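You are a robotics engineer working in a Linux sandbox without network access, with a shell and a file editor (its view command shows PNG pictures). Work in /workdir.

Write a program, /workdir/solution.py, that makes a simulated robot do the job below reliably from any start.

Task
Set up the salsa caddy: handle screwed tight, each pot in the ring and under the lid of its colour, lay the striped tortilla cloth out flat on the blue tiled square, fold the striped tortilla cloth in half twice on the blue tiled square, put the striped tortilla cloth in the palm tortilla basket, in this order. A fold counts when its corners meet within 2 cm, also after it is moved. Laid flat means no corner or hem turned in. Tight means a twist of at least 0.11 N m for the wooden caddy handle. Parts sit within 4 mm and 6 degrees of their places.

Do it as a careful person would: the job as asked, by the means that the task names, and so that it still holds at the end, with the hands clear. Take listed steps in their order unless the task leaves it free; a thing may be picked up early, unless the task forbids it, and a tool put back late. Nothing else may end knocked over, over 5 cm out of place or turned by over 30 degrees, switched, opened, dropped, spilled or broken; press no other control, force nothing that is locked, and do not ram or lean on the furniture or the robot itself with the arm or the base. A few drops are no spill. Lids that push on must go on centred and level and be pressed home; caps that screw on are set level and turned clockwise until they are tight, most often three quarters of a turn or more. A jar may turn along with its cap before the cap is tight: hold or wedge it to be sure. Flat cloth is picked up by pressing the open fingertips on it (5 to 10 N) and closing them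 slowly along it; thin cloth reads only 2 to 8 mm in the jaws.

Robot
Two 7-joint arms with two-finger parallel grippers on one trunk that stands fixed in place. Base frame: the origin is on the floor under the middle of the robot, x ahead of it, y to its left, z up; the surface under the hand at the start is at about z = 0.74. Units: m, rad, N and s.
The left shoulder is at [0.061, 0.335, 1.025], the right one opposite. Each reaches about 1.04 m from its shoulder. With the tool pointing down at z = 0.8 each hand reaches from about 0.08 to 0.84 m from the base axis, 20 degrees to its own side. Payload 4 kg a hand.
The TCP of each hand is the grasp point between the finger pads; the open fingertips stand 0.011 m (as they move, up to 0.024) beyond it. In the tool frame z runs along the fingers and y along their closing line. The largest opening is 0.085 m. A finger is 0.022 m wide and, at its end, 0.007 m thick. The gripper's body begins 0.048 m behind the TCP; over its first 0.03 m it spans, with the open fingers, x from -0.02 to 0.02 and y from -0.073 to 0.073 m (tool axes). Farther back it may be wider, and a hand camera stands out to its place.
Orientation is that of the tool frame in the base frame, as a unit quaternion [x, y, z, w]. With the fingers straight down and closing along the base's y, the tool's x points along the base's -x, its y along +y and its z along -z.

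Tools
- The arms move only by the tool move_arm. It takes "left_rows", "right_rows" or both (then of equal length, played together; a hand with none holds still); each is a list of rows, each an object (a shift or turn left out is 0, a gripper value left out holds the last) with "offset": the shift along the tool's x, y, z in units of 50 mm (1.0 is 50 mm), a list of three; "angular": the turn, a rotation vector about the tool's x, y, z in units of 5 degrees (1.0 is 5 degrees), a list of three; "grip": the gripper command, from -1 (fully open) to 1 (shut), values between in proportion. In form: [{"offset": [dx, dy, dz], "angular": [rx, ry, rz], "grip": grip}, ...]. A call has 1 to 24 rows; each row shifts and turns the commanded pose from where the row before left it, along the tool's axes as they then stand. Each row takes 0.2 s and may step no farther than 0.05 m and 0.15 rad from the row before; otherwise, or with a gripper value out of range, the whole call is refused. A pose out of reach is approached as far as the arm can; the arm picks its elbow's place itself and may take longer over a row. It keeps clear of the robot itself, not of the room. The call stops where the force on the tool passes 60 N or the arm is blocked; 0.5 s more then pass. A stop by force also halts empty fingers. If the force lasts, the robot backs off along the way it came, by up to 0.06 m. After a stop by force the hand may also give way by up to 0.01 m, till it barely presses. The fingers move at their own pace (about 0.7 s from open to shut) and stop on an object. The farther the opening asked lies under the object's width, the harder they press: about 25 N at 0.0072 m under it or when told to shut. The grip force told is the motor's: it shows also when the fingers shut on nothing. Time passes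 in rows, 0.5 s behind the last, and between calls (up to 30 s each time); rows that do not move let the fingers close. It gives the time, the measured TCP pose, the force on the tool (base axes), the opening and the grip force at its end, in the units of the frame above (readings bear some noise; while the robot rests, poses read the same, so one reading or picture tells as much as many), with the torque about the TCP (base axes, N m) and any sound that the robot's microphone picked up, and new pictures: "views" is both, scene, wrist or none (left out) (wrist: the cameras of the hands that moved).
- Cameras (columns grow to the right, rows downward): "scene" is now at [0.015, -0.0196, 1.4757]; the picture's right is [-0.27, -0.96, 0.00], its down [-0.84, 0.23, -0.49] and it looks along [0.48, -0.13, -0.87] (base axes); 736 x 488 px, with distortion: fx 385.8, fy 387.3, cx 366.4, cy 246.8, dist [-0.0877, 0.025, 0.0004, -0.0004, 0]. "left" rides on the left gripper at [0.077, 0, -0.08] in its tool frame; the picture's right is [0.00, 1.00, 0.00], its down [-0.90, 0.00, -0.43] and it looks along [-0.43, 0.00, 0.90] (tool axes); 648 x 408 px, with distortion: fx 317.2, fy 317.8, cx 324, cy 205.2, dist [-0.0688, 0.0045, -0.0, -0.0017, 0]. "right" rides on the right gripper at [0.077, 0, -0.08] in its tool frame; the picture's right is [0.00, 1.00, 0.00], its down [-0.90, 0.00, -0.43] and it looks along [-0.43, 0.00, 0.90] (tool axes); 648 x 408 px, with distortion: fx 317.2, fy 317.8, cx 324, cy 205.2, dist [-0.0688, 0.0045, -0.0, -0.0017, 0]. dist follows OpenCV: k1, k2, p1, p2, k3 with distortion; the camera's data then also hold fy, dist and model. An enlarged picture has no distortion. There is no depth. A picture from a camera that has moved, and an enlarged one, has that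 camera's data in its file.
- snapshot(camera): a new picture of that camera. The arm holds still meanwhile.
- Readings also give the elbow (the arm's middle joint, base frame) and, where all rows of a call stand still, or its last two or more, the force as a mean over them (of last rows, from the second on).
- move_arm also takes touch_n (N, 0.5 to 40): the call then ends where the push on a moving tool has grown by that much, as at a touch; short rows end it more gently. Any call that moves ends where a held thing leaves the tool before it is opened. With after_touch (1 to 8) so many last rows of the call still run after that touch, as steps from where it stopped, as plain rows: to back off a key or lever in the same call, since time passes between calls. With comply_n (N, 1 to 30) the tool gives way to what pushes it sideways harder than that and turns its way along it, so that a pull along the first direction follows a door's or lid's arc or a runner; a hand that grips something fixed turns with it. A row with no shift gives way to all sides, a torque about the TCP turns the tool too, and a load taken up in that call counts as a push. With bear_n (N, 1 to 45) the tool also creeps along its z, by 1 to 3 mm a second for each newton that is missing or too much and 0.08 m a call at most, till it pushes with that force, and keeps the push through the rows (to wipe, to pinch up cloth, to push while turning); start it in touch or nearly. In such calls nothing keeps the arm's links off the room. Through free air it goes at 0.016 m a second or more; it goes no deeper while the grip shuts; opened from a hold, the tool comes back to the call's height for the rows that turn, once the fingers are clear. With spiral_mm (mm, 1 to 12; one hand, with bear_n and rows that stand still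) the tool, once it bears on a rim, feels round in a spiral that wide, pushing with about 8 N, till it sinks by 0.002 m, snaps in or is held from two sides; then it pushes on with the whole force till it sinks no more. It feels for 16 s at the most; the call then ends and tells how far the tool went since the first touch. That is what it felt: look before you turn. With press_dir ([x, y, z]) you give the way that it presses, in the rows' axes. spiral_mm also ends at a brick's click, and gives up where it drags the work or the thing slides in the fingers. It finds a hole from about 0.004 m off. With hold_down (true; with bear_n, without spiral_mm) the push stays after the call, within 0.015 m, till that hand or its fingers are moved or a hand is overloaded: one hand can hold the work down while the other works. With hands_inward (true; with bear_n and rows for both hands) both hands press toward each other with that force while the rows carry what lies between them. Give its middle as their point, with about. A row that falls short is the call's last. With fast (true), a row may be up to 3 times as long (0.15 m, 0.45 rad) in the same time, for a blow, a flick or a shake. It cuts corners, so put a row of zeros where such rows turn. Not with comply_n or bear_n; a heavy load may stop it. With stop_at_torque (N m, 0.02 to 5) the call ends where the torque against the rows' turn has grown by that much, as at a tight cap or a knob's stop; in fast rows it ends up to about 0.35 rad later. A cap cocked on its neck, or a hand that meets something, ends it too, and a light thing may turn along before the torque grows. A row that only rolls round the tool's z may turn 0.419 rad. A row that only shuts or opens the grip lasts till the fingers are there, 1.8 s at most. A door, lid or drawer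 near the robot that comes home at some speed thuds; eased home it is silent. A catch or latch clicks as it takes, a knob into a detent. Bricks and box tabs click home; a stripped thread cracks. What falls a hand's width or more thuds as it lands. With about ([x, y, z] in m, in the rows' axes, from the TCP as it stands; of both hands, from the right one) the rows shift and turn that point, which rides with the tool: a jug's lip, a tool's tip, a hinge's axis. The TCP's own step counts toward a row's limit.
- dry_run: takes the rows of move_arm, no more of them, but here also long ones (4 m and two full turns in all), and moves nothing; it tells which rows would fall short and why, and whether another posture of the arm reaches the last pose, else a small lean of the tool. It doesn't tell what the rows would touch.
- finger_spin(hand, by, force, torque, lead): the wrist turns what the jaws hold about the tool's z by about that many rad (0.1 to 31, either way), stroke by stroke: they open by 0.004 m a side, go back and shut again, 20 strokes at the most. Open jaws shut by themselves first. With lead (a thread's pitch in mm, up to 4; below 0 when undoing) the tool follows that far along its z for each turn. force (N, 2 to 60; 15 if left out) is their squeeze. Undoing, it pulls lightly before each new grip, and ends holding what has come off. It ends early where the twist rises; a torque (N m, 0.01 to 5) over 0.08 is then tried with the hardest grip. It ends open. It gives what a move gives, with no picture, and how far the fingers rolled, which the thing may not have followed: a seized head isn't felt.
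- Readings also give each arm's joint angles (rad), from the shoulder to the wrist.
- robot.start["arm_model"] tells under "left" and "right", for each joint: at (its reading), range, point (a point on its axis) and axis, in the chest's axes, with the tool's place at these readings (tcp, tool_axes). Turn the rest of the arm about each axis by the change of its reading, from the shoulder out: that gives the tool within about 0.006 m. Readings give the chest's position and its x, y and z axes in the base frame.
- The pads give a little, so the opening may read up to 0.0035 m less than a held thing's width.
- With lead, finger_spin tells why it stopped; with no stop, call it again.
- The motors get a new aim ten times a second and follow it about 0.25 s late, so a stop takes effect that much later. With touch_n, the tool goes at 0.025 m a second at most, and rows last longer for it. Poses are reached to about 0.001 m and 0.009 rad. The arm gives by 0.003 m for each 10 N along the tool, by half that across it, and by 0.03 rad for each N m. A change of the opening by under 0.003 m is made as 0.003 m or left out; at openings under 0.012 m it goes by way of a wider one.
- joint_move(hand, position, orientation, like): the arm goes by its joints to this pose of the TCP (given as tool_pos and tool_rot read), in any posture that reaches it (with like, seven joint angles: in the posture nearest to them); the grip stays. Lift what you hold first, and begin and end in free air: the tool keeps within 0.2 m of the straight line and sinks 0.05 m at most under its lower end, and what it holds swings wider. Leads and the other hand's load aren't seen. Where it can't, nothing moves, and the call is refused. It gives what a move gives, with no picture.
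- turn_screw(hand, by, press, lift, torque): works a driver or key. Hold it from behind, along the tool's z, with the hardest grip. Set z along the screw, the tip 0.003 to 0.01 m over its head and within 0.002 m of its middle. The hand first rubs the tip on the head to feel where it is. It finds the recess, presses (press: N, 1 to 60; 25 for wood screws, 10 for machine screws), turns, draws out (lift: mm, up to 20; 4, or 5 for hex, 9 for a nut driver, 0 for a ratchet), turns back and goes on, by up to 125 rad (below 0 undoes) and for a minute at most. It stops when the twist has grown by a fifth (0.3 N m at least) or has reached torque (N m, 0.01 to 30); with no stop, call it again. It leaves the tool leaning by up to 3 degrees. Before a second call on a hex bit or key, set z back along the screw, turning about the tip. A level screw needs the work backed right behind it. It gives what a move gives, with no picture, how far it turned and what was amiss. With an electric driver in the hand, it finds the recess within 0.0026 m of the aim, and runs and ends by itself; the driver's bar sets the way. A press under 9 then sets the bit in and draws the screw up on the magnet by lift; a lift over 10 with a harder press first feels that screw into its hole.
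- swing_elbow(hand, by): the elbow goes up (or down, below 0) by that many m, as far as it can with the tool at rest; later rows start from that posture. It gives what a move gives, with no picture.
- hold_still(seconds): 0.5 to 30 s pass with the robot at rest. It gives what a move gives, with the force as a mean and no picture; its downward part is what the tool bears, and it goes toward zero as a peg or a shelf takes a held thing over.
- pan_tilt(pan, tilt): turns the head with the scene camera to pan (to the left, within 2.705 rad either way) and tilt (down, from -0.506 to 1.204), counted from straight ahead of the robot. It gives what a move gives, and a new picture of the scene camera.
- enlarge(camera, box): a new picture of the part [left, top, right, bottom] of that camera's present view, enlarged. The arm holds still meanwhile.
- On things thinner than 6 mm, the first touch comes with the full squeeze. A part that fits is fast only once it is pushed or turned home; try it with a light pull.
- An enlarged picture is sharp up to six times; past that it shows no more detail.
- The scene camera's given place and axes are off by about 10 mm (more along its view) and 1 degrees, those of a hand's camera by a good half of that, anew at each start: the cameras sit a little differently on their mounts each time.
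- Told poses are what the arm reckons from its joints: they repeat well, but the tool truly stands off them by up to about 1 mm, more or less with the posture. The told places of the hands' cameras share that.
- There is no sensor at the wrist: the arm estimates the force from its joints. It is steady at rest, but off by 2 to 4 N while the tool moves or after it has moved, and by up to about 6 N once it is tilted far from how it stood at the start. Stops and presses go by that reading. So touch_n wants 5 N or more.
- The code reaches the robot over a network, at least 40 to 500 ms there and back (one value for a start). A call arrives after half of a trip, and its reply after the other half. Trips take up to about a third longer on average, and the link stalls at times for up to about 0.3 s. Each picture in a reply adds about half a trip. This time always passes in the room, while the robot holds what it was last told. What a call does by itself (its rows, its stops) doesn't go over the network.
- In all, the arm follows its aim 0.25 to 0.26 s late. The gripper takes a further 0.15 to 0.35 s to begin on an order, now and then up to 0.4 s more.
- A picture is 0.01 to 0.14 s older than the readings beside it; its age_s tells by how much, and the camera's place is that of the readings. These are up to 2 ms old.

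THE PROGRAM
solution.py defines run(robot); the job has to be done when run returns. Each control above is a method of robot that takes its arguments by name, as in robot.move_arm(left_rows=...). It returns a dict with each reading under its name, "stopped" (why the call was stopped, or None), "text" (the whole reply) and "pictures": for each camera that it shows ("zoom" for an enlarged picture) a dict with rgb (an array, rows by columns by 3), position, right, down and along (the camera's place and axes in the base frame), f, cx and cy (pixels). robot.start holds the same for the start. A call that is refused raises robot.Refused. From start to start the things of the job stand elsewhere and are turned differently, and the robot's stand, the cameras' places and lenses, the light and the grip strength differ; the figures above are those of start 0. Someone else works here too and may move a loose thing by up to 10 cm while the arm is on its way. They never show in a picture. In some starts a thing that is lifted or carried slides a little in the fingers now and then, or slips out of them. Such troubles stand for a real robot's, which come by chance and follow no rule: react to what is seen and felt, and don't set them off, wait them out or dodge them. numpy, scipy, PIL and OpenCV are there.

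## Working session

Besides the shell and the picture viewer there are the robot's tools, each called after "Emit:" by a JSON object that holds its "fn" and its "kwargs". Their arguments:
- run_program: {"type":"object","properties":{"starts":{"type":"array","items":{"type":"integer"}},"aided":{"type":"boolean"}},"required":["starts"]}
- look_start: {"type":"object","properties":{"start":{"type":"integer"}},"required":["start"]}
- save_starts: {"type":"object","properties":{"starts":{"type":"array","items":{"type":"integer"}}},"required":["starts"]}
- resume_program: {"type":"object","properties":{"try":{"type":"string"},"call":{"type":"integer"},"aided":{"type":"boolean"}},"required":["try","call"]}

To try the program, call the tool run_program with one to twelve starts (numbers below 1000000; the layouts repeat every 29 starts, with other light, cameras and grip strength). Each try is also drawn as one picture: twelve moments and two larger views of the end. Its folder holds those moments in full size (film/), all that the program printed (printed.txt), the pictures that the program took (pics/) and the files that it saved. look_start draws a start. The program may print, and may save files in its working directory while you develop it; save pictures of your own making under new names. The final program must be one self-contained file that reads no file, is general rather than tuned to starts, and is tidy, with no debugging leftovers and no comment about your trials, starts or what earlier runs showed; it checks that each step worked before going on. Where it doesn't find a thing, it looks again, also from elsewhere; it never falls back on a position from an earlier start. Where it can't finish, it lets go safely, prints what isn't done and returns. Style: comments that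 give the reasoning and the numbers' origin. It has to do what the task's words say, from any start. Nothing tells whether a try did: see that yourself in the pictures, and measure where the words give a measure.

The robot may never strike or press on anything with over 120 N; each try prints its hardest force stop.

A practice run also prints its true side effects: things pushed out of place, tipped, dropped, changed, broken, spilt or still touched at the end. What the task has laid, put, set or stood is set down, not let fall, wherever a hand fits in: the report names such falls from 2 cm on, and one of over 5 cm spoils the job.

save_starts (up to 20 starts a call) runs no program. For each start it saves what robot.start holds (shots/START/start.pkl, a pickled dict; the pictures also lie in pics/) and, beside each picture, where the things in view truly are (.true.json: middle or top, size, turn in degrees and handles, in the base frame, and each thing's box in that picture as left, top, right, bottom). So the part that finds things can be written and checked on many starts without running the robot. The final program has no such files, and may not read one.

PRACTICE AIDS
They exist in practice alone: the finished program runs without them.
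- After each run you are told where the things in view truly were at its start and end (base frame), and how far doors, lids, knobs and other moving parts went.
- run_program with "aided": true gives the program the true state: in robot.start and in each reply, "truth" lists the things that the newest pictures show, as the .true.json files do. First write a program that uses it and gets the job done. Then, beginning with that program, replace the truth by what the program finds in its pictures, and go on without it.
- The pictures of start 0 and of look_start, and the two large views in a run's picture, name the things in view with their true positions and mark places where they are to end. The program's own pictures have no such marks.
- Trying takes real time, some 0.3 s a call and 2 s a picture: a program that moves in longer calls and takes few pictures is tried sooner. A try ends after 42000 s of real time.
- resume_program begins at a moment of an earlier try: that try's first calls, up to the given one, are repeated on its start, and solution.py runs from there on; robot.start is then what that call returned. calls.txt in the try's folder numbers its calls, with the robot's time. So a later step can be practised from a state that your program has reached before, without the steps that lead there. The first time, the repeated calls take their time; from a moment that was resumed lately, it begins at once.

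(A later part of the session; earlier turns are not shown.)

Emit:
{"fn": "run_program", "kwargs": {"starts": [8,14,16,17,18,24,45,46,47,53,37,43], "aided": true}}

```text
start 8: the program ran to its end; ended at 439 s after 139 calls; force stops 0; side effects: none; picture: runs/015_start8/film.png
truly, at the start (base frame, m): stone caddy base middle [0.637, -0.368, 0.756], turned -7.0 degrees; red salsa pot middle [0.423, -0.16, 0.766], turned 4.0 degrees; red pot lid middle [0.299, -0.345, 0.763], turned 1.0 degrees; green salsa pot middle [0.415, -0.289, 0.769], turned -90.0 degrees; green pot lid middle [0.327, -0.442, 0.763], turned 97.0 degrees; white cream pot middle [0.415, -0.367, 0.769], turned -90.0 degrees; white pot lid middle [0.335, -0.166, 0.761], turned -10.0 degrees; wooden caddy handle middle [0.405, -0.445, 0.81], turned -90.0 degrees; striped tortilla cloth middle [0.662, 0.36, 0.757], its own corners [[0.783, 0.338, 0.747], [0.729, 0.413, 0.741], [0.598, 0.288, 0.741], [0.707, 0.346, 0.761]], 24% lying open; blue tiled square top [0.465, 0.03, 0.74], turned 90.0 degrees; tortilla basket top [0.375, 0.336, 0.745], turned -92.0 degrees; purple prep board middle [0.375, -0.325, 0.744], turned -90.0 degrees; palm tortilla basket middle [0.375, 0.336, 0.76], turned -92.0 degrees; caddy leaflet middle [0.851, 0.068, 0.873], turned -84.0 degrees
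truly, at the end (base frame, m): stone caddy base middle [0.637, -0.368, 0.756], turned -7.0 degrees; red salsa pot middle [0.423, -0.16, 0.766], turned 4.0 degrees; red pot lid middle [0.299, -0.345, 0.763], turned 1.0 degrees; green salsa pot middle [0.415, -0.289, 0.769], turned -90.0 degrees; green pot lid middle [0.327, -0.442, 0.763], turned 97.0 degrees; white cream pot middle [0.415, -0.367, 0.769], turned -90.0 degrees; white pot lid middle [0.335, -0.166, 0.761], turned -10.0 degrees; wooden caddy handle middle [0.405, -0.445, 0.81], turned -90.0 degrees; striped tortilla cloth middle [0.384, 0.087, 0.745], its own corners [[0.403, 0.095, 0.771], [0.41, 0.154, 0.753], [0.305, 0.173, 0.741], [0.309, 0.098, 0.742]], 29% lying open; blue tiled square top [0.465, 0.03, 0.74], turned 90.0 degrees; tortilla basket top [0.375, 0.336, 0.745], turned -92.0 degrees; palm tortilla basket middle [0.375, 0.336, 0.76], turned -92.0 degrees; purple prep board middle [0.375, -0.325, 0.744], turned -90.0 degrees

start 14: the program ran to its end; ended at 366 s after 116 calls; force stops 2, the hardest at 60 N; side effects: none; picture: runs/015_start14/film.png
truly, at the start (base frame, m): stone caddy base middle [0.559, -0.22, 0.756], turned -84.0 degrees; red salsa pot middle [0.363, -0.186, 0.769], turned 141.0 degrees; red pot lid middle [0.283, -0.288, 0.763], turned -88.0 degrees; green salsa pot middle [0.275, -0.47, 0.769], turned 65.0 degrees; green pot lid middle [0.285, -0.366, 0.763], turned -88.0 degrees; white cream pot middle [0.365, -0.363, 0.769], turned -88.0 degrees; white pot lid middle [0.28, -0.21, 0.763], turned -88.0 degrees; wooden caddy handle middle [0.357, -0.442, 0.81], turned -88.0 degrees; striped tortilla cloth middle [0.605,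 0.383, 0.756], its own corners [[0.729, 0.35, 0.766], [0.675, 0.429, 0.743], [0.564, 0.349, 0.747], [0.629, 0.351, 0.747]], 24% lying open; blue tiled square top [0.415, 0.03, 0.74], turned 90.0 degrees; tortilla basket top [0.34, 0.361, 0.745], turned -88.0 degrees; purple prep board middle [0.324, -0.322, 0.744], turned -88.0 degrees; caddy leaflet middle [0.821, -0.075, 0.873], turned -90.0 degrees; palm tortilla basket middle [0.34, 0.361, 0.76], turned -88.0 degrees
truly, at the end (base frame, m): stone caddy base middle [0.56, -0.219, 0.756], turned -85.0 degrees; red salsa pot middle [0.363, -0.186, 0.769], turned 141.0 degrees; red pot lid middle [0.283, -0.288, 0.763], turned -88.0 degrees; green salsa pot middle [0.275, -0.47, 0.769], turned 65.0 degrees; green pot lid middle [0.285, -0.366, 0.763], turned -88.0 degrees; white cream pot middle [0.365, -0.363, 0.769], turned -88.0 degrees; white pot lid middle [0.28, -0.21, 0.763], turned -88.0 degrees; wooden caddy handle middle [0.357, -0.442, 0.81], turned -88.0 degrees; striped tortilla cloth middle [0.495, 0.039, 0.745], its own corners [[0.512, 0.243, 0.741], [0.4, 0.069, 0.756], [0.505, -0.144, 0.773], [0.449, 0.011, 0.741]], 46% lying open; blue tiled square top [0.415, 0.03, 0.74], turned 90.0 degrees; tortilla basket top [0.34, 0.361, 0.745], turned -88.0 degrees; purple prep board middle [0.324, -0.322, 0.744], turned -88.0 degrees; caddy leaflet middle [0.821, -0.075, 0.873], turned -90.0 degrees

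start 16: the program ran to its end; ended at 559 s after 148 calls; force stops 0; side effects: none; picture: runs/015_start16/film.png
truly, at the start (base frame, m): stone caddy base middle [0.585, -0.22, 0.756], turned -90.0 degrees; red salsa pot middle [0.423, -0.136, 0.769], turned -94.0 degrees; red pot lid middle [0.322, -0.246, 0.763], turned -91.0 degrees; green salsa pot middle [0.402, -0.247, 0.769], turned -91.0 degrees; green pot lid middle [0.276, -0.32, 0.762], turned -172.0 degrees; white cream pot middle [0.401, -0.325, 0.769], turned -91.0 degrees; white pot lid middle [0.323, -0.168, 0.763], turned -91.0 degrees; wooden caddy handle middle [0.39, -0.403, 0.81], turned -91.0 degrees; striped tortilla cloth middle [0.668, 0.474, 0.757], its own corners [[0.78, 0.442, 0.75], [0.714, 0.498, 0.742], [0.664, 0.479, 0.771], [0.723, 0.442, 0.779]], 20% lying open; blue tiled square top [0.465, 0.08, 0.74], turned 90.0 degrees; tortilla basket top [0.393, 0.397, 0.745], turned -87.0 degrees; palm tortilla basket middle [0.393, 0.397, 0.76], turned -87.0 degrees; purple prep board middle [0.362, -0.283, 0.744], turned -91.0 degrees
truly, at the end (base frame, m): stone caddy base middle [0.585, -0.22, 0.756], turned -90.0 degrees; red salsa pot middle [0.423, -0.136, 0.769], turned -94.0 degrees; red pot lid middle [0.322, -0.246, 0.763], turned -91.0 degrees; green salsa pot middle [0.402, -0.247, 0.769], turned -91.0 degrees; green pot lid middle [0.276, -0.32, 0.762], turned -172.0 degrees; white cream pot middle [0.401, -0.325, 0.769], turned -91.0 degrees; white pot lid middle [0.323, -0.168, 0.763], turned -91.0 degrees; wooden caddy handle middle [0.39, -0.403, 0.81], turned -91.0 degrees; striped tortilla cloth middle [0.526, 0.137, 0.747],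 its own corners [[0.395, 0.157, 0.742], [0.637, 0.265, 0.741], [0.454, 0.233, 0.744], [0.456, -0.007, 0.743]], 47% lying open; blue tiled square top [0.465, 0.08, 0.74], turned 90.0 degrees; tortilla basket top [0.393, 0.397, 0.745], turned -87.0 degrees; caddy leaflet middle [0.835, 0.104, 0.873], turned -86.0 degrees; palm tortilla basket middle [0.393, 0.397, 0.76], turned -87.0 degrees; purple prep board middle [0.362, -0.283, 0.744], turned -91.0 degrees

start 17: the program ran to its end; ended at 495 s after 145 calls; force stops 0; side effects: none; picture: runs/015_start17/film.png
truly, at the start (base frame, m): stone caddy base middle [0.546, -0.374, 0.756], turned 176.0 degrees; red salsa pot middle [0.387, -0.33, 0.769], turned 163.0 degrees; red pot lid middle [0.286, -0.434, 0.763], turned -91.0 degrees; green salsa pot middle [0.366, -0.435, 0.769], turned -91.0 degrees; white cream pot middle [0.365, -0.513, 0.769], turned -91.0 degrees; white pot lid middle [0.283, -0.349, 0.763], turned -58.0 degrees; wooden caddy handle middle [0.355, -0.591, 0.81], turned -91.0 degrees; striped tortilla cloth middle [0.617, 0.272, 0.758], its own corners [[0.746, 0.277, 0.743], [0.654, 0.31, 0.741], [0.538, 0.228, 0.741], [0.678, 0.244, 0.774]], 20% lying open; blue tiled square top [0.415, -0.12, 0.74], turned 90.0 degrees; tortilla basket top [0.332, 0.186, 0.745], turned -96.0 degrees; palm tortilla basket middle [0.332, 0.186, 0.76], turned -96.0 degrees; purple prep board middle [0.326, -0.471, 0.744], turned -91.0 degrees; caddy leaflet middle [0.814, -0.194, 0.873], turned -81.0 degrees
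truly, at the end (base frame, m): stone caddy base middle [0.546, -0.374, 0.756], turned 176.0 degrees; red salsa pot middle [0.387, -0.33, 0.769], turned 163.0 degrees; red pot lid middle [0.286, -0.434, 0.763], turned -91.0 degrees; green salsa pot middle [0.366, -0.435, 0.769], turned -91.0 degrees; green pot lid middle [0.279, -0.573, 0.763], turned -56.0 degrees; white cream pot middle [0.365, -0.513, 0.769], turned -91.0 degrees; white pot lid middle [0.283, -0.349, 0.763], turned -58.0 degrees; wooden caddy handle middle [0.355, -0.591, 0.81], turned -91.0 degrees; striped tortilla cloth middle [0.521, -0.099, 0.744], its own corners [[0.372, -0.096, 0.748], [0.559, -0.259, 0.741], [0.428, -0.107, 0.742], [0.564, 0.103, 0.741]], 56% lying open; blue tiled square top [0.415, -0.12, 0.74], turned 90.0 degrees; tortilla basket top [0.332, 0.186, 0.745], turned -96.0 degrees; palm tortilla basket middle [0.332, 0.186, 0.76], turned -96.0 degrees; caddy leaflet middle [0.814, -0.194, 0.873], turned -81.0 degrees; purple prep board middle [0.326, -0.471, 0.744], turned -91.0 degrees

start 18: the program ran to its end; ended at 503 s after 148 calls; force stops 0; side effects: none; picture: runs/015_start18/film.png
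truly, at the start (base frame, m): stone caddy base middle [0.658, -0.358, 0.756], turned 92.0 degrees; red salsa pot middle [0.455, -0.256, 0.765], turned -4.0 degrees; red pot lid middle [0.373, -0.584, 0.761], turned -153.0 degrees; green salsa pot middle [0.499, -0.383, 0.769], turned 38.0 degrees; green pot lid middle [0.346, -0.379, 0.763], turned 87.0 degrees; white cream pot middle [0.395, -0.47, 0.769], turned -126.0 degrees; white pot lid middle [0.37, -0.291, 0.763], turned 167.0 degrees; wooden caddy handle middle [0.455, -0.545, 0.81], turned -90.0 degrees; striped tortilla cloth middle [0.707, 0.329, 0.756], its own corners [[0.773, 0.249, 0.741], [0.765, 0.332, 0.744], [0.699, 0.348, 0.766], [0.747, 0.293, 0.77]], 21% lying open; blue tiled square top [0.515, -0.07, 0.74], turned 90.0 degrees; tortilla basket top [0.446, 0.239, 0.745], turned -95.0 degrees; purple prep board middle [0.425, -0.425, 0.744], turned -90.0 degrees; palm tortilla basket middle [0.446, 0.239, 0.76], turned -95.0 degrees; caddy leaflet middle [0.897, -0.24, 0.873], turned -91.0 degrees
truly, at the end (base frame, m): stone caddy base middle [0.658, -0.358, 0.756], turned 92.0 degrees; red salsa pot middle [0.455, -0.256, 0.765], turned -4.0 degrees; red pot lid middle [0.373, -0.584, 0.761], turned -153.0 degrees; green salsa pot middle [0.499, -0.383, 0.769], turned 38.0 degrees; green pot lid middle [0.346, -0.379, 0.763], turned 87.0 degrees; white cream pot middle [0.395, -0.47, 0.769], turned -126.0 degrees; white pot lid middle [0.37, -0.291, 0.763], turned 167.0 degrees; wooden caddy handle middle [0.455, -0.545, 0.81], turned -90.0 degrees; striped tortilla cloth middle [0.461, -0.059, 0.746], its own corners [[0.354, -0.179, 0.741], [0.395, 0.059, 0.779], [0.509, -0.111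, 0.742], [0.626, -0.147, 0.741]], 55% lying open; blue tiled square top [0.515, -0.07, 0.74], turned 90.0 degrees; tortilla basket top [0.446, 0.239, 0.745], turned -95.0 degrees; palm tortilla basket middle [0.446, 0.239, 0.76], turned -95.0 degrees; purple prep board middle [0.425, -0.425, 0.744], turned -90.0 degrees

start 24: the program ran to its end; ended at 305 s after 104 calls; force stops 0; side effects: none; picture: runs/015_start24/film.png
truly, at the start (base frame, m): stone caddy base middle [0.603, -0.378, 0.756], turned -107.0 degrees; red salsa pot middle [0.461, -0.173, 0.765], turned 123.0 degrees; red pot lid middle [0.323, -0.286, 0.763], turned -90.0 degrees; green salsa pot middle [0.274, -0.446, 0.767], turned -102.0 degrees; green pot lid middle [0.322, -0.364, 0.763], turned -90.0 degrees; white cream pot middle [0.402, -0.365, 0.769], turned -90.0 degrees; white pot lid middle [0.323, -0.208, 0.763], turned -90.0 degrees; wooden caddy handle middle [0.392, -0.443, 0.81], turned -90.0 degrees; striped tortilla cloth middle [0.652, 0.429, 0.758], its own corners [[0.774, 0.419, 0.741], [0.714, 0.461, 0.747], [0.612, 0.415, 0.741], [0.701, 0.394, 0.767]], 20% lying open; blue tiled square top [0.465, 0.03, 0.74], turned 90.0 degrees; tortilla basket top [0.385, 0.345, 0.745], turned -89.0 degrees; palm tortilla basket middle [0.385, 0.345, 0.76], turned -89.0 degrees; purple prep board middle [0.362, -0.322, 0.744], turned -90.0 degrees; caddy leaflet middle [0.848, 0.004, 0.873], turned -97.0 degrees
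truly, at the end (base frame, m): stone caddy base middle [0.603, -0.378, 0.756], turned -107.0 degrees; red salsa pot middle [0.461, -0.173, 0.765], turned 123.0 degrees; red pot lid middle [0.323, -0.286, 0.763], turned -90.0 degrees; green salsa pot middle [0.274, -0.446, 0.767], turned -102.0 degrees; green pot lid middle [0.322, -0.364, 0.763], turned -90.0 degrees; white cream pot middle [0.402, -0.365, 0.769], turned -90.0 degrees; white pot lid middle [0.323, -0.208, 0.763], turned -90.0 degrees; wooden caddy handle middle [0.392, -0.443, 0.81], turned -90.0 degrees; striped tortilla cloth middle [0.424, 0.102, 0.744], its own corners [[0.373, 0.115, 0.745], [0.378, 0.179, 0.741], [0.436, 0.175, 0.745], [0.433, 0.123, 0.77]], 23% lying open; blue tiled square top [0.465, 0.03, 0.74], turned 90.0 degrees; tortilla basket top [0.385, 0.345, 0.745], turned -89.0 degrees; palm tortilla basket middle [0.385, 0.345, 0.76], turned -89.0 degrees; purple prep board middle [0.362, -0.322, 0.744], turned -90.0 degrees

start 45: the program ran to its end; ended at 341 s after 113 calls; force stops 0; side effects: none; picture: runs/015_start45/film.png
truly, at the start (base frame, m): stone caddy base middle [0.585, -0.22, 0.756], turned -90.0 degrees; red salsa pot middle [0.423, -0.136, 0.769], turned -94.0 degrees; red pot lid middle [0.322, -0.246, 0.763], turned -91.0 degrees; green salsa pot middle [0.402, -0.247, 0.769], turned -91.0 degrees; green pot lid middle [0.276, -0.321, 0.762], turned -172.0 degrees; white cream pot middle [0.401, -0.325, 0.769], turned -91.0 degrees; white pot lid middle [0.323, -0.168, 0.763], turned -91.0 degrees; wooden caddy handle middle [0.39, -0.403, 0.81], turned -91.0 degrees; striped tortilla cloth middle [0.668, 0.474, 0.757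], its own corners [[0.78, 0.442, 0.75], [0.714, 0.498, 0.742], [0.665, 0.478, 0.771], [0.723, 0.442, 0.779]], 20% lying open; blue tiled square top [0.465, 0.08, 0.74], turned 90.0 degrees; tortilla basket top [0.393, 0.397, 0.745], turned -87.0 degrees; palm tortilla basket middle [0.393, 0.397, 0.76], turned -87.0 degrees; purple prep board middle [0.362, -0.283, 0.744], turned -91.0 degrees; caddy leaflet middle [0.835, 0.104, 0.873], turned -86.0 degrees
truly, at the end (base frame, m): stone caddy base middle [0.585, -0.22, 0.756], turned -90.0 degrees; red salsa pot middle [0.423, -0.136, 0.769], turned -94.0 degrees; red pot lid middle [0.322, -0.246, 0.763], turned -91.0 degrees; green salsa pot middle [0.402, -0.247, 0.769], turned -91.0 degrees; green pot lid middle [0.276, -0.321, 0.762], turned -172.0 degrees; white cream pot middle [0.401, -0.325, 0.769], turned -91.0 degrees; white pot lid middle [0.323, -0.168, 0.763], turned -91.0 degrees; wooden caddy handle middle [0.39, -0.403, 0.81], turned -91.0 degrees; striped tortilla cloth middle [0.384, 0.14, 0.747], its own corners [[0.406, 0.199, 0.744], [0.327, 0.129, 0.752], [0.345, 0.214, 0.755], [0.422, 0.207, 0.75]], 19% lying open; blue tiled square top [0.465, 0.08, 0.74], turned 90.0 degrees; tortilla basket top [0.393, 0.397, 0.745], turned -87.0 degrees; palm tortilla basket middle [0.393, 0.397, 0.76], turned -87.0 degrees; purple prep board middle [0.362, -0.283, 0.744], turned -91.0 degrees

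start 46: the program ran to its end; ended at 48 s after 24 calls; force stops 0; side effects: none; picture: runs/015_start46/film.png
truly, at the start (base frame, m): stone caddy base middle [0.546, -0.375, 0.756], turned 176.0 degrees; red salsa pot middle [0.387, -0.33, 0.769], turned 163.0 degrees; red pot lid middle [0.286, -0.434, 0.763], turned -91.0 degrees; green salsa pot middle [0.366, -0.435, 0.769], turned -91.0 degrees; green pot lid middle [0.279, -0.573, 0.763], turned -56.0 degrees; white cream pot middle [0.365, -0.513, 0.769], turned -91.0 degrees; white pot lid middle [0.283, -0.349, 0.763], turned -58.0 degrees; wooden caddy handle middle [0.354, -0.591, 0.81], turned -91.0 degrees; striped tortilla cloth middle [0.617, 0.272, 0.758], its own corners [[0.746, 0.277, 0.743], [0.655, 0.309, 0.741], [0.538, 0.227, 0.741], [0.678, 0.244, 0.774]], 20% lying open; blue tiled square top [0.415, -0.12, 0.74], turned 90.0 degrees; tortilla basket top [0.332, 0.186, 0.745], turned -96.0 degrees; palm tortilla basket middle [0.332, 0.186, 0.76], turned -96.0 degrees; purple prep board middle [0.326, -0.471, 0.744], turned -91.0 degrees; caddy leaflet middle [0.813, -0.195, 0.873], turned -81.0 degrees
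truly, at the end (base frame, m): stone caddy base middle [0.546, -0.375, 0.756], turned 176.0 degrees; red salsa pot middle [0.387, -0.33, 0.769], turned 163.0 degrees; red pot lid middle [0.286, -0.434, 0.763], turned -91.0 degrees; green salsa pot middle [0.366, -0.435, 0.769], turned -91.0 degrees; green pot lid middle [0.279, -0.573, 0.763], turned -56.0 degrees; white cream pot middle [0.365, -0.513, 0.769], turned -91.0 degrees; white pot lid middle [0.283, -0.349, 0.763], turned -58.0 degrees; wooden caddy handle middle [0.354, -0.591, 0.81], turned -91.0 degrees; striped tortilla cloth middle [0.617, 0.272, 0.758], its own corners [[0.746, 0.277, 0.743], [0.655, 0.309, 0.741], [0.538, 0.227, 0.741], [0.678, 0.244, 0.774]], 20% lying open; blue tiled square top [0.415, -0.12, 0.74], turned 90.0 degrees; tortilla basket top [0.332, 0.186, 0.745], turned -96.0 degrees; purple prep board middle [0.326, -0.471, 0.744], turned -91.0 degrees; palm tortilla basket middle [0.332, 0.186, 0.76], turned -96.0 degrees

start 47: the program ran to its end; ended at 407 s after 138 calls; force stops 0; side effects: none; picture: runs/015_start47/film.png
truly, at the start (base frame, m): stone caddy base middle [0.658, -0.358, 0.756], turned 92.0 degrees; red salsa pot middle [0.455, -0.256, 0.765], turned -4.0 degrees; red pot lid middle [0.373, -0.584, 0.761], turned -153.0 degrees; green salsa pot middle [0.499, -0.383, 0.769], turned 38.0 degrees; green pot lid middle [0.346, -0.379, 0.763], turned 87.0 degrees; white cream pot middle [0.395, -0.47, 0.769], turned -126.0 degrees; white pot lid middle [0.37, -0.291, 0.763], turned 167.0 degrees; wooden caddy handle middle [0.455, -0.545, 0.81], turned -90.0 degrees; striped tortilla cloth middle [0.707, 0.329, 0.756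], its own corners [[0.773, 0.249, 0.741], [0.765, 0.332, 0.744], [0.699, 0.348, 0.766], [0.747, 0.293, 0.77]], 21% lying open; blue tiled square top [0.515, -0.07, 0.74], turned 90.0 degrees; tortilla basket top [0.446, 0.239, 0.745], turned -95.0 degrees; palm tortilla basket middle [0.446, 0.239, 0.76], turned -95.0 degrees; purple prep board middle [0.425, -0.425, 0.744], turned -90.0 degrees
truly, at the end (base frame, m): stone caddy base middle [0.658, -0.358, 0.756], turned 92.0 degrees; red salsa pot middle [0.455, -0.256, 0.765], turned -4.0 degrees; red pot lid middle [0.373, -0.584, 0.761], turned -153.0 degrees; green salsa pot middle [0.499, -0.383, 0.769], turned 38.0 degrees; green pot lid middle [0.346, -0.379, 0.763], turned 87.0 degrees; white cream pot middle [0.395, -0.47, 0.769], turned -126.0 degrees; white pot lid middle [0.37, -0.291, 0.763], turned 167.0 degrees; wooden caddy handle middle [0.455, -0.545, 0.81], turned -90.0 degrees; striped tortilla cloth middle [0.494, -0.06, 0.747], its own corners [[0.399, 0.042, 0.758], [0.488, -0.002, 0.743], [0.674, -0.131, 0.741], [0.419, -0.212, 0.741]], 67% lying open; blue tiled square top [0.515, -0.07, 0.74], turned 90.0 degrees; tortilla basket top [0.446, 0.239, 0.745], turned -95.0 degrees; palm tortilla basket middle [0.446, 0.239, 0.76], turned -95.0 degrees; purple prep board middle [0.425, -0.425, 0.744], turned -90.0 degrees

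start 53: the program ran to its end; ended at 339 s after 103 calls; force stops 0; side effects: none; picture: runs/015_start53/film.png
truly, at the start (base frame, m): stone caddy base middle [0.603, -0.377, 0.756], turned -107.0 degrees; red salsa pot middle [0.461, -0.173, 0.765], turned 123.0 degrees; red pot lid middle [0.323, -0.286, 0.763], turned -90.0 degrees; green salsa pot middle [0.274, -0.446, 0.767], turned -101.0 degrees; green pot lid middle [0.322, -0.364, 0.763], turned -90.0 degrees; white cream pot middle [0.402, -0.364, 0.769], turned -90.0 degrees; white pot lid middle [0.323, -0.208, 0.763], turned -90.0 degrees; wooden caddy handle middle [0.392, -0.442, 0.81], turned -90.0 degrees; striped tortilla cloth middle [0.651, 0.43, 0.758], its own corners [[0.774, 0.419, 0.741], [0.714, 0.461, 0.747], [0.612, 0.415, 0.741], [0.701, 0.395, 0.767]], 20% lying open; blue tiled square top [0.465, 0.03, 0.74], turned 90.0 degrees; tortilla basket top [0.385, 0.345, 0.745], turned -89.0 degrees; purple prep board middle [0.362, -0.322, 0.744], turned -90.0 degrees; palm tortilla basket middle [0.385, 0.345, 0.76], turned -89.0 degrees; caddy leaflet middle [0.848, 0.004, 0.873], turned -97.0 degrees
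truly, at the end (base frame, m): stone caddy base middle [0.603, -0.377, 0.756], turned -107.0 degrees; red salsa pot middle [0.461, -0.173, 0.765], turned 123.0 degrees; red pot lid middle [0.323, -0.286, 0.763], turned -90.0 degrees; green salsa pot middle [0.274, -0.446, 0.767], turned -101.0 degrees; green pot lid middle [0.322, -0.364, 0.763], turned -90.0 degrees; white cream pot middle [0.402, -0.364, 0.769], turned -90.0 degrees; white pot lid middle [0.323, -0.208, 0.763], turned -90.0 degrees; wooden caddy handle middle [0.392, -0.442, 0.81], turned -90.0 degrees; striped tortilla cloth middle [0.422, 0.083, 0.745], its own corners [[0.349, 0.087, 0.744], [0.359, 0.135, 0.741], [0.405, 0.158, 0.756], [0.404, 0.105, 0.777]], 25% lying open; blue tiled square top [0.465, 0.03, 0.74], turned 90.0 degrees; tortilla basket top [0.385, 0.345, 0.745], turned -89.0 degrees; palm tortilla basket middle [0.385, 0.345, 0.76], turned -89.0 degrees; purple prep board middle [0.362, -0.322, 0.744], turned -90.0 degrees

start 37: the program ran to its end; ended at 381 s after 133 calls; force stops 0; side effects: none; picture: runs/015_start37/film.png
truly, at the start (base frame, m): stone caddy base middle [0.637, -0.367, 0.756], turned -7.0 degrees; red salsa pot middle [0.423, -0.16, 0.766], turned 4.0 degrees; red pot lid middle [0.299, -0.345, 0.763], turned 1.0 degrees; green salsa pot middle [0.415, -0.289, 0.769], turned -90.0 degrees; green pot lid middle [0.327, -0.442, 0.763], turned 98.0 degrees; white cream pot middle [0.415, -0.367, 0.769], turned -90.0 degrees; white pot lid middle [0.335, -0.166, 0.761], turned -10.0 degrees; wooden caddy handle middle [0.405, -0.445, 0.81], turned -90.0 degrees; striped tortilla cloth middle [0.662, 0.361, 0.757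], its own corners [[0.783, 0.338, 0.747], [0.729, 0.413, 0.741], [0.598, 0.288, 0.741], [0.707, 0.346, 0.761]], 24% lying open; blue tiled square top [0.465, 0.03, 0.74], turned 90.0 degrees; tortilla basket top [0.374, 0.336, 0.745], turned -92.0 degrees; palm tortilla basket middle [0.374, 0.336, 0.76], turned -92.0 degrees; purple prep board middle [0.375, -0.325, 0.744], turned -90.0 degrees
truly, at the end (base frame, m): stone caddy base middle [0.637, -0.367, 0.756], turned -7.0 degrees; red salsa pot middle [0.423, -0.16, 0.766], turned 4.0 degrees; red pot lid middle [0.299, -0.345, 0.763], turned 1.0 degrees; green salsa pot middle [0.415, -0.289, 0.769], turned -90.0 degrees; green pot lid middle [0.327, -0.442, 0.763], turned 98.0 degrees; white cream pot middle [0.415, -0.367, 0.769], turned -90.0 degrees; white pot lid middle [0.335, -0.166, 0.761], turned -10.0 degrees; wooden caddy handle middle [0.405, -0.445, 0.81], turned -90.0 degrees; striped tortilla cloth middle [0.544, 0.067, 0.75], its own corners [[0.469, -0.025, 0.741], [0.448, 0.038, 0.741], [0.449, 0.126, 0.741], [0.594, 0.0, 0.743]], 31% lying open; blue tiled square top [0.465, 0.03, 0.74], turned 90.0 degrees; tortilla basket top [0.374, 0.336, 0.745], turned -92.0 degrees; caddy leaflet middle [0.851, 0.068, 0.873], turned -84.0 degrees; purple prep board middle [0.375, -0.325, 0.744], turned -90.0 degrees; palm tortilla basket middle [0.374, 0.336, 0.76], turned -92.0 degrees

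start 43: the program ran to its end; ended at 317 s after 97 calls; force stops 0; side effects: none; picture: runs/015_start43/film.png
truly, at the start (base frame, m): stone caddy base middle [0.559, -0.22, 0.756], turned -84.0 degrees; red salsa pot middle [0.363, -0.186, 0.769], turned 141.0 degrees; red pot lid middle [0.282, -0.288, 0.763], turned -88.0 degrees; green salsa pot middle [0.275, -0.47, 0.769], turned 65.0 degrees; green pot lid middle [0.285, -0.366, 0.763], turned -88.0 degrees; white cream pot middle [0.365, -0.363, 0.769], turned -88.0 degrees; white pot lid middle [0.28, -0.21, 0.763], turned -88.0 degrees; wooden caddy handle middle [0.357, -0.442, 0.81], turned -88.0 degrees; striped tortilla cloth middle [0.605, 0.383, 0.756], its own corners [[0.729, 0.349, 0.766], [0.675, 0.429, 0.743], [0.564, 0.348, 0.747], [0.629, 0.351, 0.747]], 24% lying open; blue tiled square top [0.415, 0.03, 0.74], turned 90.0 degrees; tortilla basket top [0.34, 0.361, 0.745], turned -88.0 degrees; palm tortilla basket middle [0.34, 0.361, 0.76], turned -88.0 degrees; purple prep board middle [0.323, -0.323, 0.744], turned -88.0 degrees
truly, at the end (base frame, m): stone caddy base middle [0.559, -0.22, 0.756], turned -84.0 degrees; red salsa pot middle [0.363, -0.186, 0.769], turned 141.0 degrees; red pot lid middle [0.282, -0.288, 0.763], turned -88.0 degrees; green salsa pot middle [0.275, -0.47, 0.769], turned 65.0 degrees; green pot lid middle [0.285, -0.366, 0.763], turned -88.0 degrees; white cream pot middle [0.365, -0.363, 0.769], turned -88.0 degrees; white pot lid middle [0.28, -0.21, 0.763], turned -88.0 degrees; wooden caddy handle middle [0.357, -0.442, 0.81], turned -88.0 degrees; striped tortilla cloth middle [0.399, -0.088, 0.749], its own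 corners [[0.314, -0.078, 0.741], [0.501, -0.175, 0.787], [0.542, 0.0, 0.744], [0.331, -0.071, 0.741]], 45% lying open; blue tiled square top [0.415, 0.03, 0.74], turned 90.0 degrees; tortilla basket top [0.331, 0.355, 0.745], turned -91.0 degrees; caddy leaflet middle [0.821, -0.076, 0.873], turned -90.0 degrees; purple prep board middle [0.323, -0.323, 0.744], turned -88.0 degrees
```

```bash
cd /workdir; for d in runs/014_*; do echo == $d; grep -E "NOTE (var|look|trouble)|Error|Trouble" $d/out.txt | cut -c1-75 | awk '{printf "%s | ", $0} END {print ""}' | sed 's/NOTE //g; s/\[\[[^|]*//g'; done
```

```text
== runs/014_*
grep: runs/014_*/out.txt: No such file or directory
```

```bash
cd /workdir; for d in runs/015_*; do echo == $d; grep -E "NOTE (var|look|trouble)|Error|Trouble" $d/out.txt | cut -c1-75 | awk '{printf "%s | ", $0} END {print ""}' | sed 's/NOTE //g; s/\[\[[^|]*//g; s/look //g; s/area //g'; done; cat dev/looks.py; cat dev/dbg.py
```

```text
== runs/015_start14
var 1 | 1  0.26 0.28 0.804 | trouble missed | 2 fail 0.27 0.28 0.804 | 3 trail 0.26 0.34 0.782 | trouble a pose was out of reach | 4 fail 0.28 0.34 0.782 | 5 trail 0.36 0.45 0.77 | 6 trail 0.29 0.36 0.775 | 7 diag 0.53 0.46 0.774 | trouble stopped in row 19 (left hand): the force on the tool passed it | 8 fail 0.53 0.46 0.774 | trouble stopped in row 19 (left hand): the force on the tool passed it | 9 fail 0.53 0.46 0.774 | trouble missed | 10 fail 0.53 0.46 0.774 | trouble stopped in row 3 (left hand): the held thing left the tool; th | 11 fail 0.53 0.45 0.774 | trouble missed |     raise Trouble('not flat') | <run_path>.Trouble: not flat | 
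== runs/015_start16
var 2 | 1  0.25 0.25 0.789 | trouble missed | 2 fail 0.26 0.26 0.792 | trouble missed | 3 fail 0.27 0.27 0.789 | 4 pair 0.69 0.72 0.765 | 5 trail 0.40 0.4 0.78 | 6 pair 0.59 0.61 0.77 | 7 trail 0.52 0.53 0.776 | trouble missed | 8 fail 0.50 0.51 0.773 | trouble missed | 9 fail 0.51 0.52 0.769 | 10 diag 0.46 0.44 0.767 | 11 pair 0.42 0.44 0.767 |     raise Trouble('not flat') | <run_path>.Trouble: not flat | 
== runs/015_start17
var 3 | 1  0.37 0.38 0.775 | 2 trail 0.64 0.65 0.769 | trouble missed | 3 fail 0.63 0.65 0.769 | trouble missed | 4 fail 0.63 0.65 0.768 | trouble missed | 5 fail 0.63 0.65 0.768 | trouble missed | 6 fail 0.63 0.65 0.768 | 7 diag 0.61 0.49 0.763 | 8 pair 0.69 0.71 0.765 | 9 trail 0.61 0.63 0.778 | trouble missed | 10 fail 0.60 0.62 0.775 | trouble missed | 11 fail 0.60 0.61 0.773 |     raise Trouble('not flat') | <run_path>.Trouble: not flat | 
== runs/015_start18
var 4 | 1  0.22 0.23 0.789 | 2 trail 0.40 0.4 0.785 | 3 pair 0.40 0.43 0.78 | 4 trail 0.45 0.46 0.778 | trouble missed | 5 fail 0.45 0.47 0.778 | trouble missed | 6 fail 0.45 0.47 0.778 | 7 diag 0.39 0.38 0.771 | 8 trail 0.36 0.36 0.78 | 9 trail 0.50 0.5 0.785 | trouble missed | 10 fail 0.51 0.51 0.781 | 11 diag 0.59 0.5 0.769 |     raise Trouble('not flat') | <run_path>.Trouble: not flat | 
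== runs/015_start24
var 5 | 1  0.43 0.44 0.775 | 2 pair 0.85 0.88 0.758 | 4 v5 0.78 0.8 0.765 | trouble missed | 5 fail 0.83 0.86 0.758 | trouble missed | 6 fail 0.85 0.88 0.756 | 9 f1 0.43 0.44 0.75 | 12 f2 0.22 0.23 0.77 | 
== runs/015_start37
var 4 | 1  0.30 0.3 0.784 | trouble missed | 2 fail 0.30 0.29 0.785 | trouble missed | 3 fail 0.30 0.3 0.785 | trouble missed | 4 fail 0.30 0.29 0.785 | trouble missed | 5 fail 0.30 0.29 0.785 | trouble missed | 6 fail 0.30 0.3 0.785 | trouble missed | 7 fail 0.31 0.3 0.785 | trouble missed | 8 fail 0.31 0.31 0.785 | trouble missed | 9 fail 0.31 0.31 0.785 | trouble missed | 10 fail 0.31 0.31 0.785 | trouble missed | 11 fail 0.32 0.3 0.785 | trouble missed |     raise Trouble('not flat') | <run_path>.Trouble: not flat | 
== runs/015_start43
var 5 | 1  0.29 0.29 0.804 | trouble missed | 2 fail 0.32 0.32 0.797 | 3 trail 0.55 0.57 0.774 | 4 pair 0.57 0.45 0.787 | trouble a pose was out of reach | 5 fail 0.57 0.45 0.787 | trouble a pose was out of reach | 6 fail 0.57 0.45 0.787 | trouble a pose was out of reach | 7 fail 0.57 0.45 0.787 | trouble a pose was out of reach | 8 fail 0.57 0.45 0.787 | trouble a pose was out of reach | 9 fail 0.57 0.45 0.787 | trouble a pose was out of reach | 10 fail 0.57 0.45 0.787 | trouble a pose was out of reach | 11 fail 0.57 0.45 0.787 | trouble a pose was out of reach |     raise Trouble('not flat') | <run_path>.Trouble: not flat | 
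== runs/015_start45
var 0 | 1  0.24 0.25 0.783 | 2 pair 0.79 0.8 0.76 | 4 v0 0.81 0.84 0.768 | 6 v0 0.77 0.79 0.762 | 8 v0 0.76 0.8 0.761 | 11 f1 0.36 0.37 0.768 | 14 f2 0.18 0.19 0.784 | 
== runs/015_start46
    raise Trouble("the blue tiled square was not seen") | <run_path>.Trouble: the blue tiled square was not seen | 
== runs/015_start47
var 2 | 1  0.22 0.23 0.801 | trouble missed | 2 fail 0.23 0.24 0.799 | 3 trail 0.24 0.25 0.798 | 4 pair 0.62 0.65 0.774 | 5 trail 0.39 0.4 0.778 | 6 trail 0.33 0.36 0.779 | 7 trail 0.40 0.41 0.778 | 8 trail 0.33 0.37 0.786 | 9 trail 0.21 0.22 0.784 | 10 trail 0.37 0.38 0.78 | 11 diag 0.43 0.45 0.772 |     raise Trouble('not flat') | <run_path>.Trouble: not flat | 
== runs/015_start53
var 3 | 1  0.36 0.37 0.775 | 2 pair 0.80 0.84 0.756 | trouble missed | 3 fail 0.79 0.82 0.757 | trouble missed | 4 fail 0.79 0.82 0.758 | 6 v3 0.88 0.9 0.76 | 9 f1 0.48 0.5 0.755 | 12 f2 0.24 0.25 0.777 | 
== runs/015_start8
var 0 | 1  0.29 0.29 0.785 | 2 trail 0.38 0.41 0.78 | 3 pair 0.61 0.64 0.775 | trouble missed | 4 fail 0.62 0.64 0.772 | 5 pair 0.83 0.86 0.768 | trouble missed | 6 fail 0.85 0.88 0.764 | 8 v0 0.76 0.8 0.767 | 10 v0 0.80 0.83 0.768 | 13 f1 0.48 0.5 0.764 | 16 f2 0.27 0.29 0.771 | 
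from common import *
def tile(run,f,size=300):
    c,y,m,T=pickle.load(open(run+'/cal.pkl','rb')); sq=Frame(c,y)
    tag,p,t=pickle.load(open(f,'rb')); v=View(p,'scene',m['scene'])
    if tag.startswith('*'):
        im=p['rgb'][:,:,::-1]; w=im.shape[0]; x=(im.shape[1]-w)//2; return cv2.resize(im[:,x:x+w],(size,size),interpolation=cv2.INTER_AREA),tag
    ch=Chart(sq,(-.24,.26),(-.22,.28),.5/size); im=np.ascontiguousarray(np.clip(v.draw(ch,.003)[0]*180,0,255).astype(np.uint8)[:,:,::-1])
    for q in (t or {}).get('own_corners',()): cv2.circle(im,tuple(int(round(a)) for a in ch.index(q)[::-1]),3,(0,220,0),1)
    return np.ascontiguousarray(im[::-1,::-1]),tag
if __name__=='__main__':
    cols,size,which=int(sys.argv[1]),int(sys.argv[2]),sys.argv[3]; ims=[];L=[]
    for r in sys.argv[4:]:
      for run in sorted(glob.glob('/workdir/runs/'+r)):
        for f in sorted(glob.glob(run+'/look*.pkl')):
            im,tag=tile(run,f,size)
            if which=='all' or (which=='flat' and not tag.startswith('*')) or any(tag.startswith(w) for w in which.split(',')): ims.append(im); L.append(run.split('start')[-1]+':'+f[-6:-4]+tag)
    montage(ims,'../view/a.png',cols,size,L)
# ---- debug wrapper (development only)
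import time as _time, pickle as _pickle, builtins as _b, traceback as _tb
np.set_printoptions(precision=4,suppress=True,linewidth=200)
TRUTH={}
def log(*a):
    with open('out.txt','a') as f: _b.print(*a,file=f)
_call=Rig.call
_n=[0]; _t0=_time.time()
def _note(r,name,args):
    for x in r.get('truth') or []: TRUTH[x['name']]=x
    with open('log.pkl','ab') as f:
        _pickle.dump((_n[0],name,{k:v for k,v in r.items() if k!='pictures'}),f)
def _dcall(self,control,**k):
    t=_time.time()
    try: r=_call(self,control,**k)
    except Trouble as e:
        log('   REFUSED',control,e); raise
    _n[0]+=1
    _note(r,control,k)
    if 'left_tool_pos' in r and control not in('snapshot','enlarge'):
        hs=[h for h in HANDS if h+'_rows' in k or k.get('hand')==h]
        extra=[l for l in r['text'].split('\n') if not l.startswith(('left_','right_','chest','head','clock','truth','stopped','left joints allow','right joints allow'))]
        opts={a:b for a,b in k.items() if not a.endswith('_rows') and a not in('position','orientation','like')}
        log(f"  #{_n[0]} {control} t={r['clock']} real={_time.time()-_t0:.0f}",opts or '',*[f"{h[0]}[{len(k.get(h+'_rows',()))}] p={r[h+'_tool_pos']} F={r[h+'_ft_force']} Mz={r[h+'_moment'][2]} o={r[h+'_opening']} g={r[h+'_finger_force']} q7={r[h+'_joint angles'][6]} e={r[h+'_elbow']}" for h in hs],r['stopped'] or '',extra or '')
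    else: log(f"  #{_n[0]} {control}",k.get('camera',''))
    return r
Rig.call=_dcall
_init=Rig.__init__
def _dinit(self,robot):
    _init(self,robot); _note(robot.start,'start',{})
Rig.__init__=_dinit
def keep(name,obj): _pickle.dump(obj,open(name+'.pkl','wb'))
NAME={'red pot':'red salsa pot','green pot':'green salsa pot','white pot':'white cream pot','red lid':'red pot lid','green lid':'green pot lid','white lid':'white pot lid','brown handle':'wooden caddy handle'}
HALF={'pot':.021,'lid':.015,'handle':.062}
def perr(p):
    t=TRUTH.get(NAME.get(str(p)))
    s=f"{p} s{p.support:.2f} t{np.degrees(p.tilt):.0f}"
    return s+(f"/{t['tilt']} e{((p.at(HALF[p.kind])-t['centre'])*1e3).round(1)}" if t else f" {p.foot}")
def note(tag,*a):
    log('NOTE',tag,*[perr(x) if isinstance(x,Part) and tag!='seat' else (round(float(x),4) if isinstance(x,(float,np.floating)) else x) for x in a])
def print(*a): log('PRINT',*a)
_lay=Layout.__init__
def _dlay(self,*a):
    _lay(self,*a); t=TRUTH.get('stone caddy base')
    log('NOTE layout stud',((self.stud-t['centre'])[:2]*1e3).round(1) if t else self.stud,' | '.join(perr(t) if t.kind!='ring' else '%.2f'%t.support for t in self.tops.values()),'H %.2f'%self.handle.support,'loose',*['%s%s%.2f'%(p.colour[0],p.kind[0],p.support) for p in self.loose.values()])
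Layout.__init__=_dlay
```

```bash
cd /workdir/dev; python3 looks.py 11 170 flat 015_start14 015_start16 015_start17 015_start18 015_start47 015_start43; cat src/50_sheet.py
```

```text
# ---------------------------------------------------------------- seeing the cloth

CLOTH = 0.30                # side of the cloth


def fabric(rgb):
    """Masks of what has the cloth's colours, and of its magenta stripes alone. Ratios of the
    colours are used, since shadows leave them much as they are."""
    red, green, blue = np.log(np.moveaxis(cv2.GaussianBlur(rgb, (0, 0), 0.8), -1, 0) + 0.02)
    warmth, pink = red - blue, (red + blue) / 2 - green     # warmth: tiles under -0.2, cloth 0.15, wood 0.58
    striped = (pink > 0.08) & (warmth > 0.12) & (blue > green - 0.05) & (blue - green > 0.6 * pink - 0.15)
    return striped | ((warmth > -0.04) & (warmth < 0.36) & (np.abs(pink) < 0.1)), striped & (pink > 0.35)


class Tip:
    """A corner of the cloth's outline: its point and the directions of the two edges that leave it."""

    def __init__(self, point, edges):
        self.point, self.edges = np.array(point, float), unit(edges)
        self.inward = unit(self.edges.sum(axis=0))
        self.angle = np.arccos(np.clip(self.edges[0] @ self.edges[1], -1, 1))


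class Sheet:
    """The cloth as one view shows it on a chart."""

    def __init__(self, view, chart, hidden=()):
        self.chart = chart
        self.rgb, self.seen = view.draw(chart, 0.003)
        for points in hidden:
            shadow = view.pos + (points - view.pos) * (view.pos[2] - TABLE) / (view.pos[2] - points[:, 2:])
            hull = cv2.convexHull(np.int32(chart.index(shadow)[:, ::-1]))
            self.seen = cv2.fillConvexPoly(np.uint8(self.seen), hull, 0) > 0
        mask, stripes = fabric(self.rgb)
        mask = main_blob(opened(closed(mask & self.seen, 1), round(0.004 / chart.cell)), stripes)
        self.mask = ndimage.binary_fill_holes(mask)
        self.stripes = stripes & self.mask
        if self.stripes.sum() * chart.cell ** 2 < 2e-4:
            raise Trouble("the cloth was not seen")
        self.area = self.mask.sum() * chart.cell ** 2
        self.centre = chart.xy[self.mask].mean(axis=0)
        edge = ndimage.gaussian_filter1d(chart.point(outline(self.mask)), 1.5, axis=0, mode="wrap")
        along = np.concatenate([[0], np.cumsum(np.linalg.norm(np.diff(edge, axis=0), axis=1))])
        self.edge = np.stack([np.interp(np.arange(0, along[-1], 0.001), along, values) for values in edge.T], axis=1)

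    def tip_at(self, index):
        near = self.edge[(index + np.array([30, -30])) % len(self.edge)]
        return Tip(self.edge[index % len(self.edge)], near - self.edge[index % len(self.edge)])

    def hold(self, tip, closing):
        """The place nearest to a tip where jaws closing along this line have both fingertips on
        the cloth; if it is too narrow for that, they straddle it."""
        depth = ndimage.distance_transform_edt(self.mask) * self.chart.cell
        places = self.chart.xy[(depth > 0.01) & (np.linalg.norm(self.chart.xy - tip.point, axis=-1) < 0.055)]
        for side in (-1, 1):
            places = places[self.chart.read(depth, places + side * 0.0235 * closing) > 0.006]
        return min(places, key=lambda place: dist(place, tip.point), default=tip.point + 0.025 * tip.inward)

    def farthest(self, direction):
        return self.tip_at(np.argmax(self.edge @ direction))

    def tips(self):
        ahead, behind = (unit(np.roll(self.edge, shift, axis=0) - self.edge) for shift in (-20, 20))
        angle = np.arctan2(ahead[:, 0] * behind[:, 1] - ahead[:, 1] * behind[:, 0], np.sum(ahead * behind, axis=1)) % (2 * np.pi)
        sharpest = (angle == ndimage.minimum_filter1d(angle, 35, mode="wrap")) & (angle < 2.4)
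        return [self.tip_at(index) for index in np.flatnonzero(sharpest)]
```

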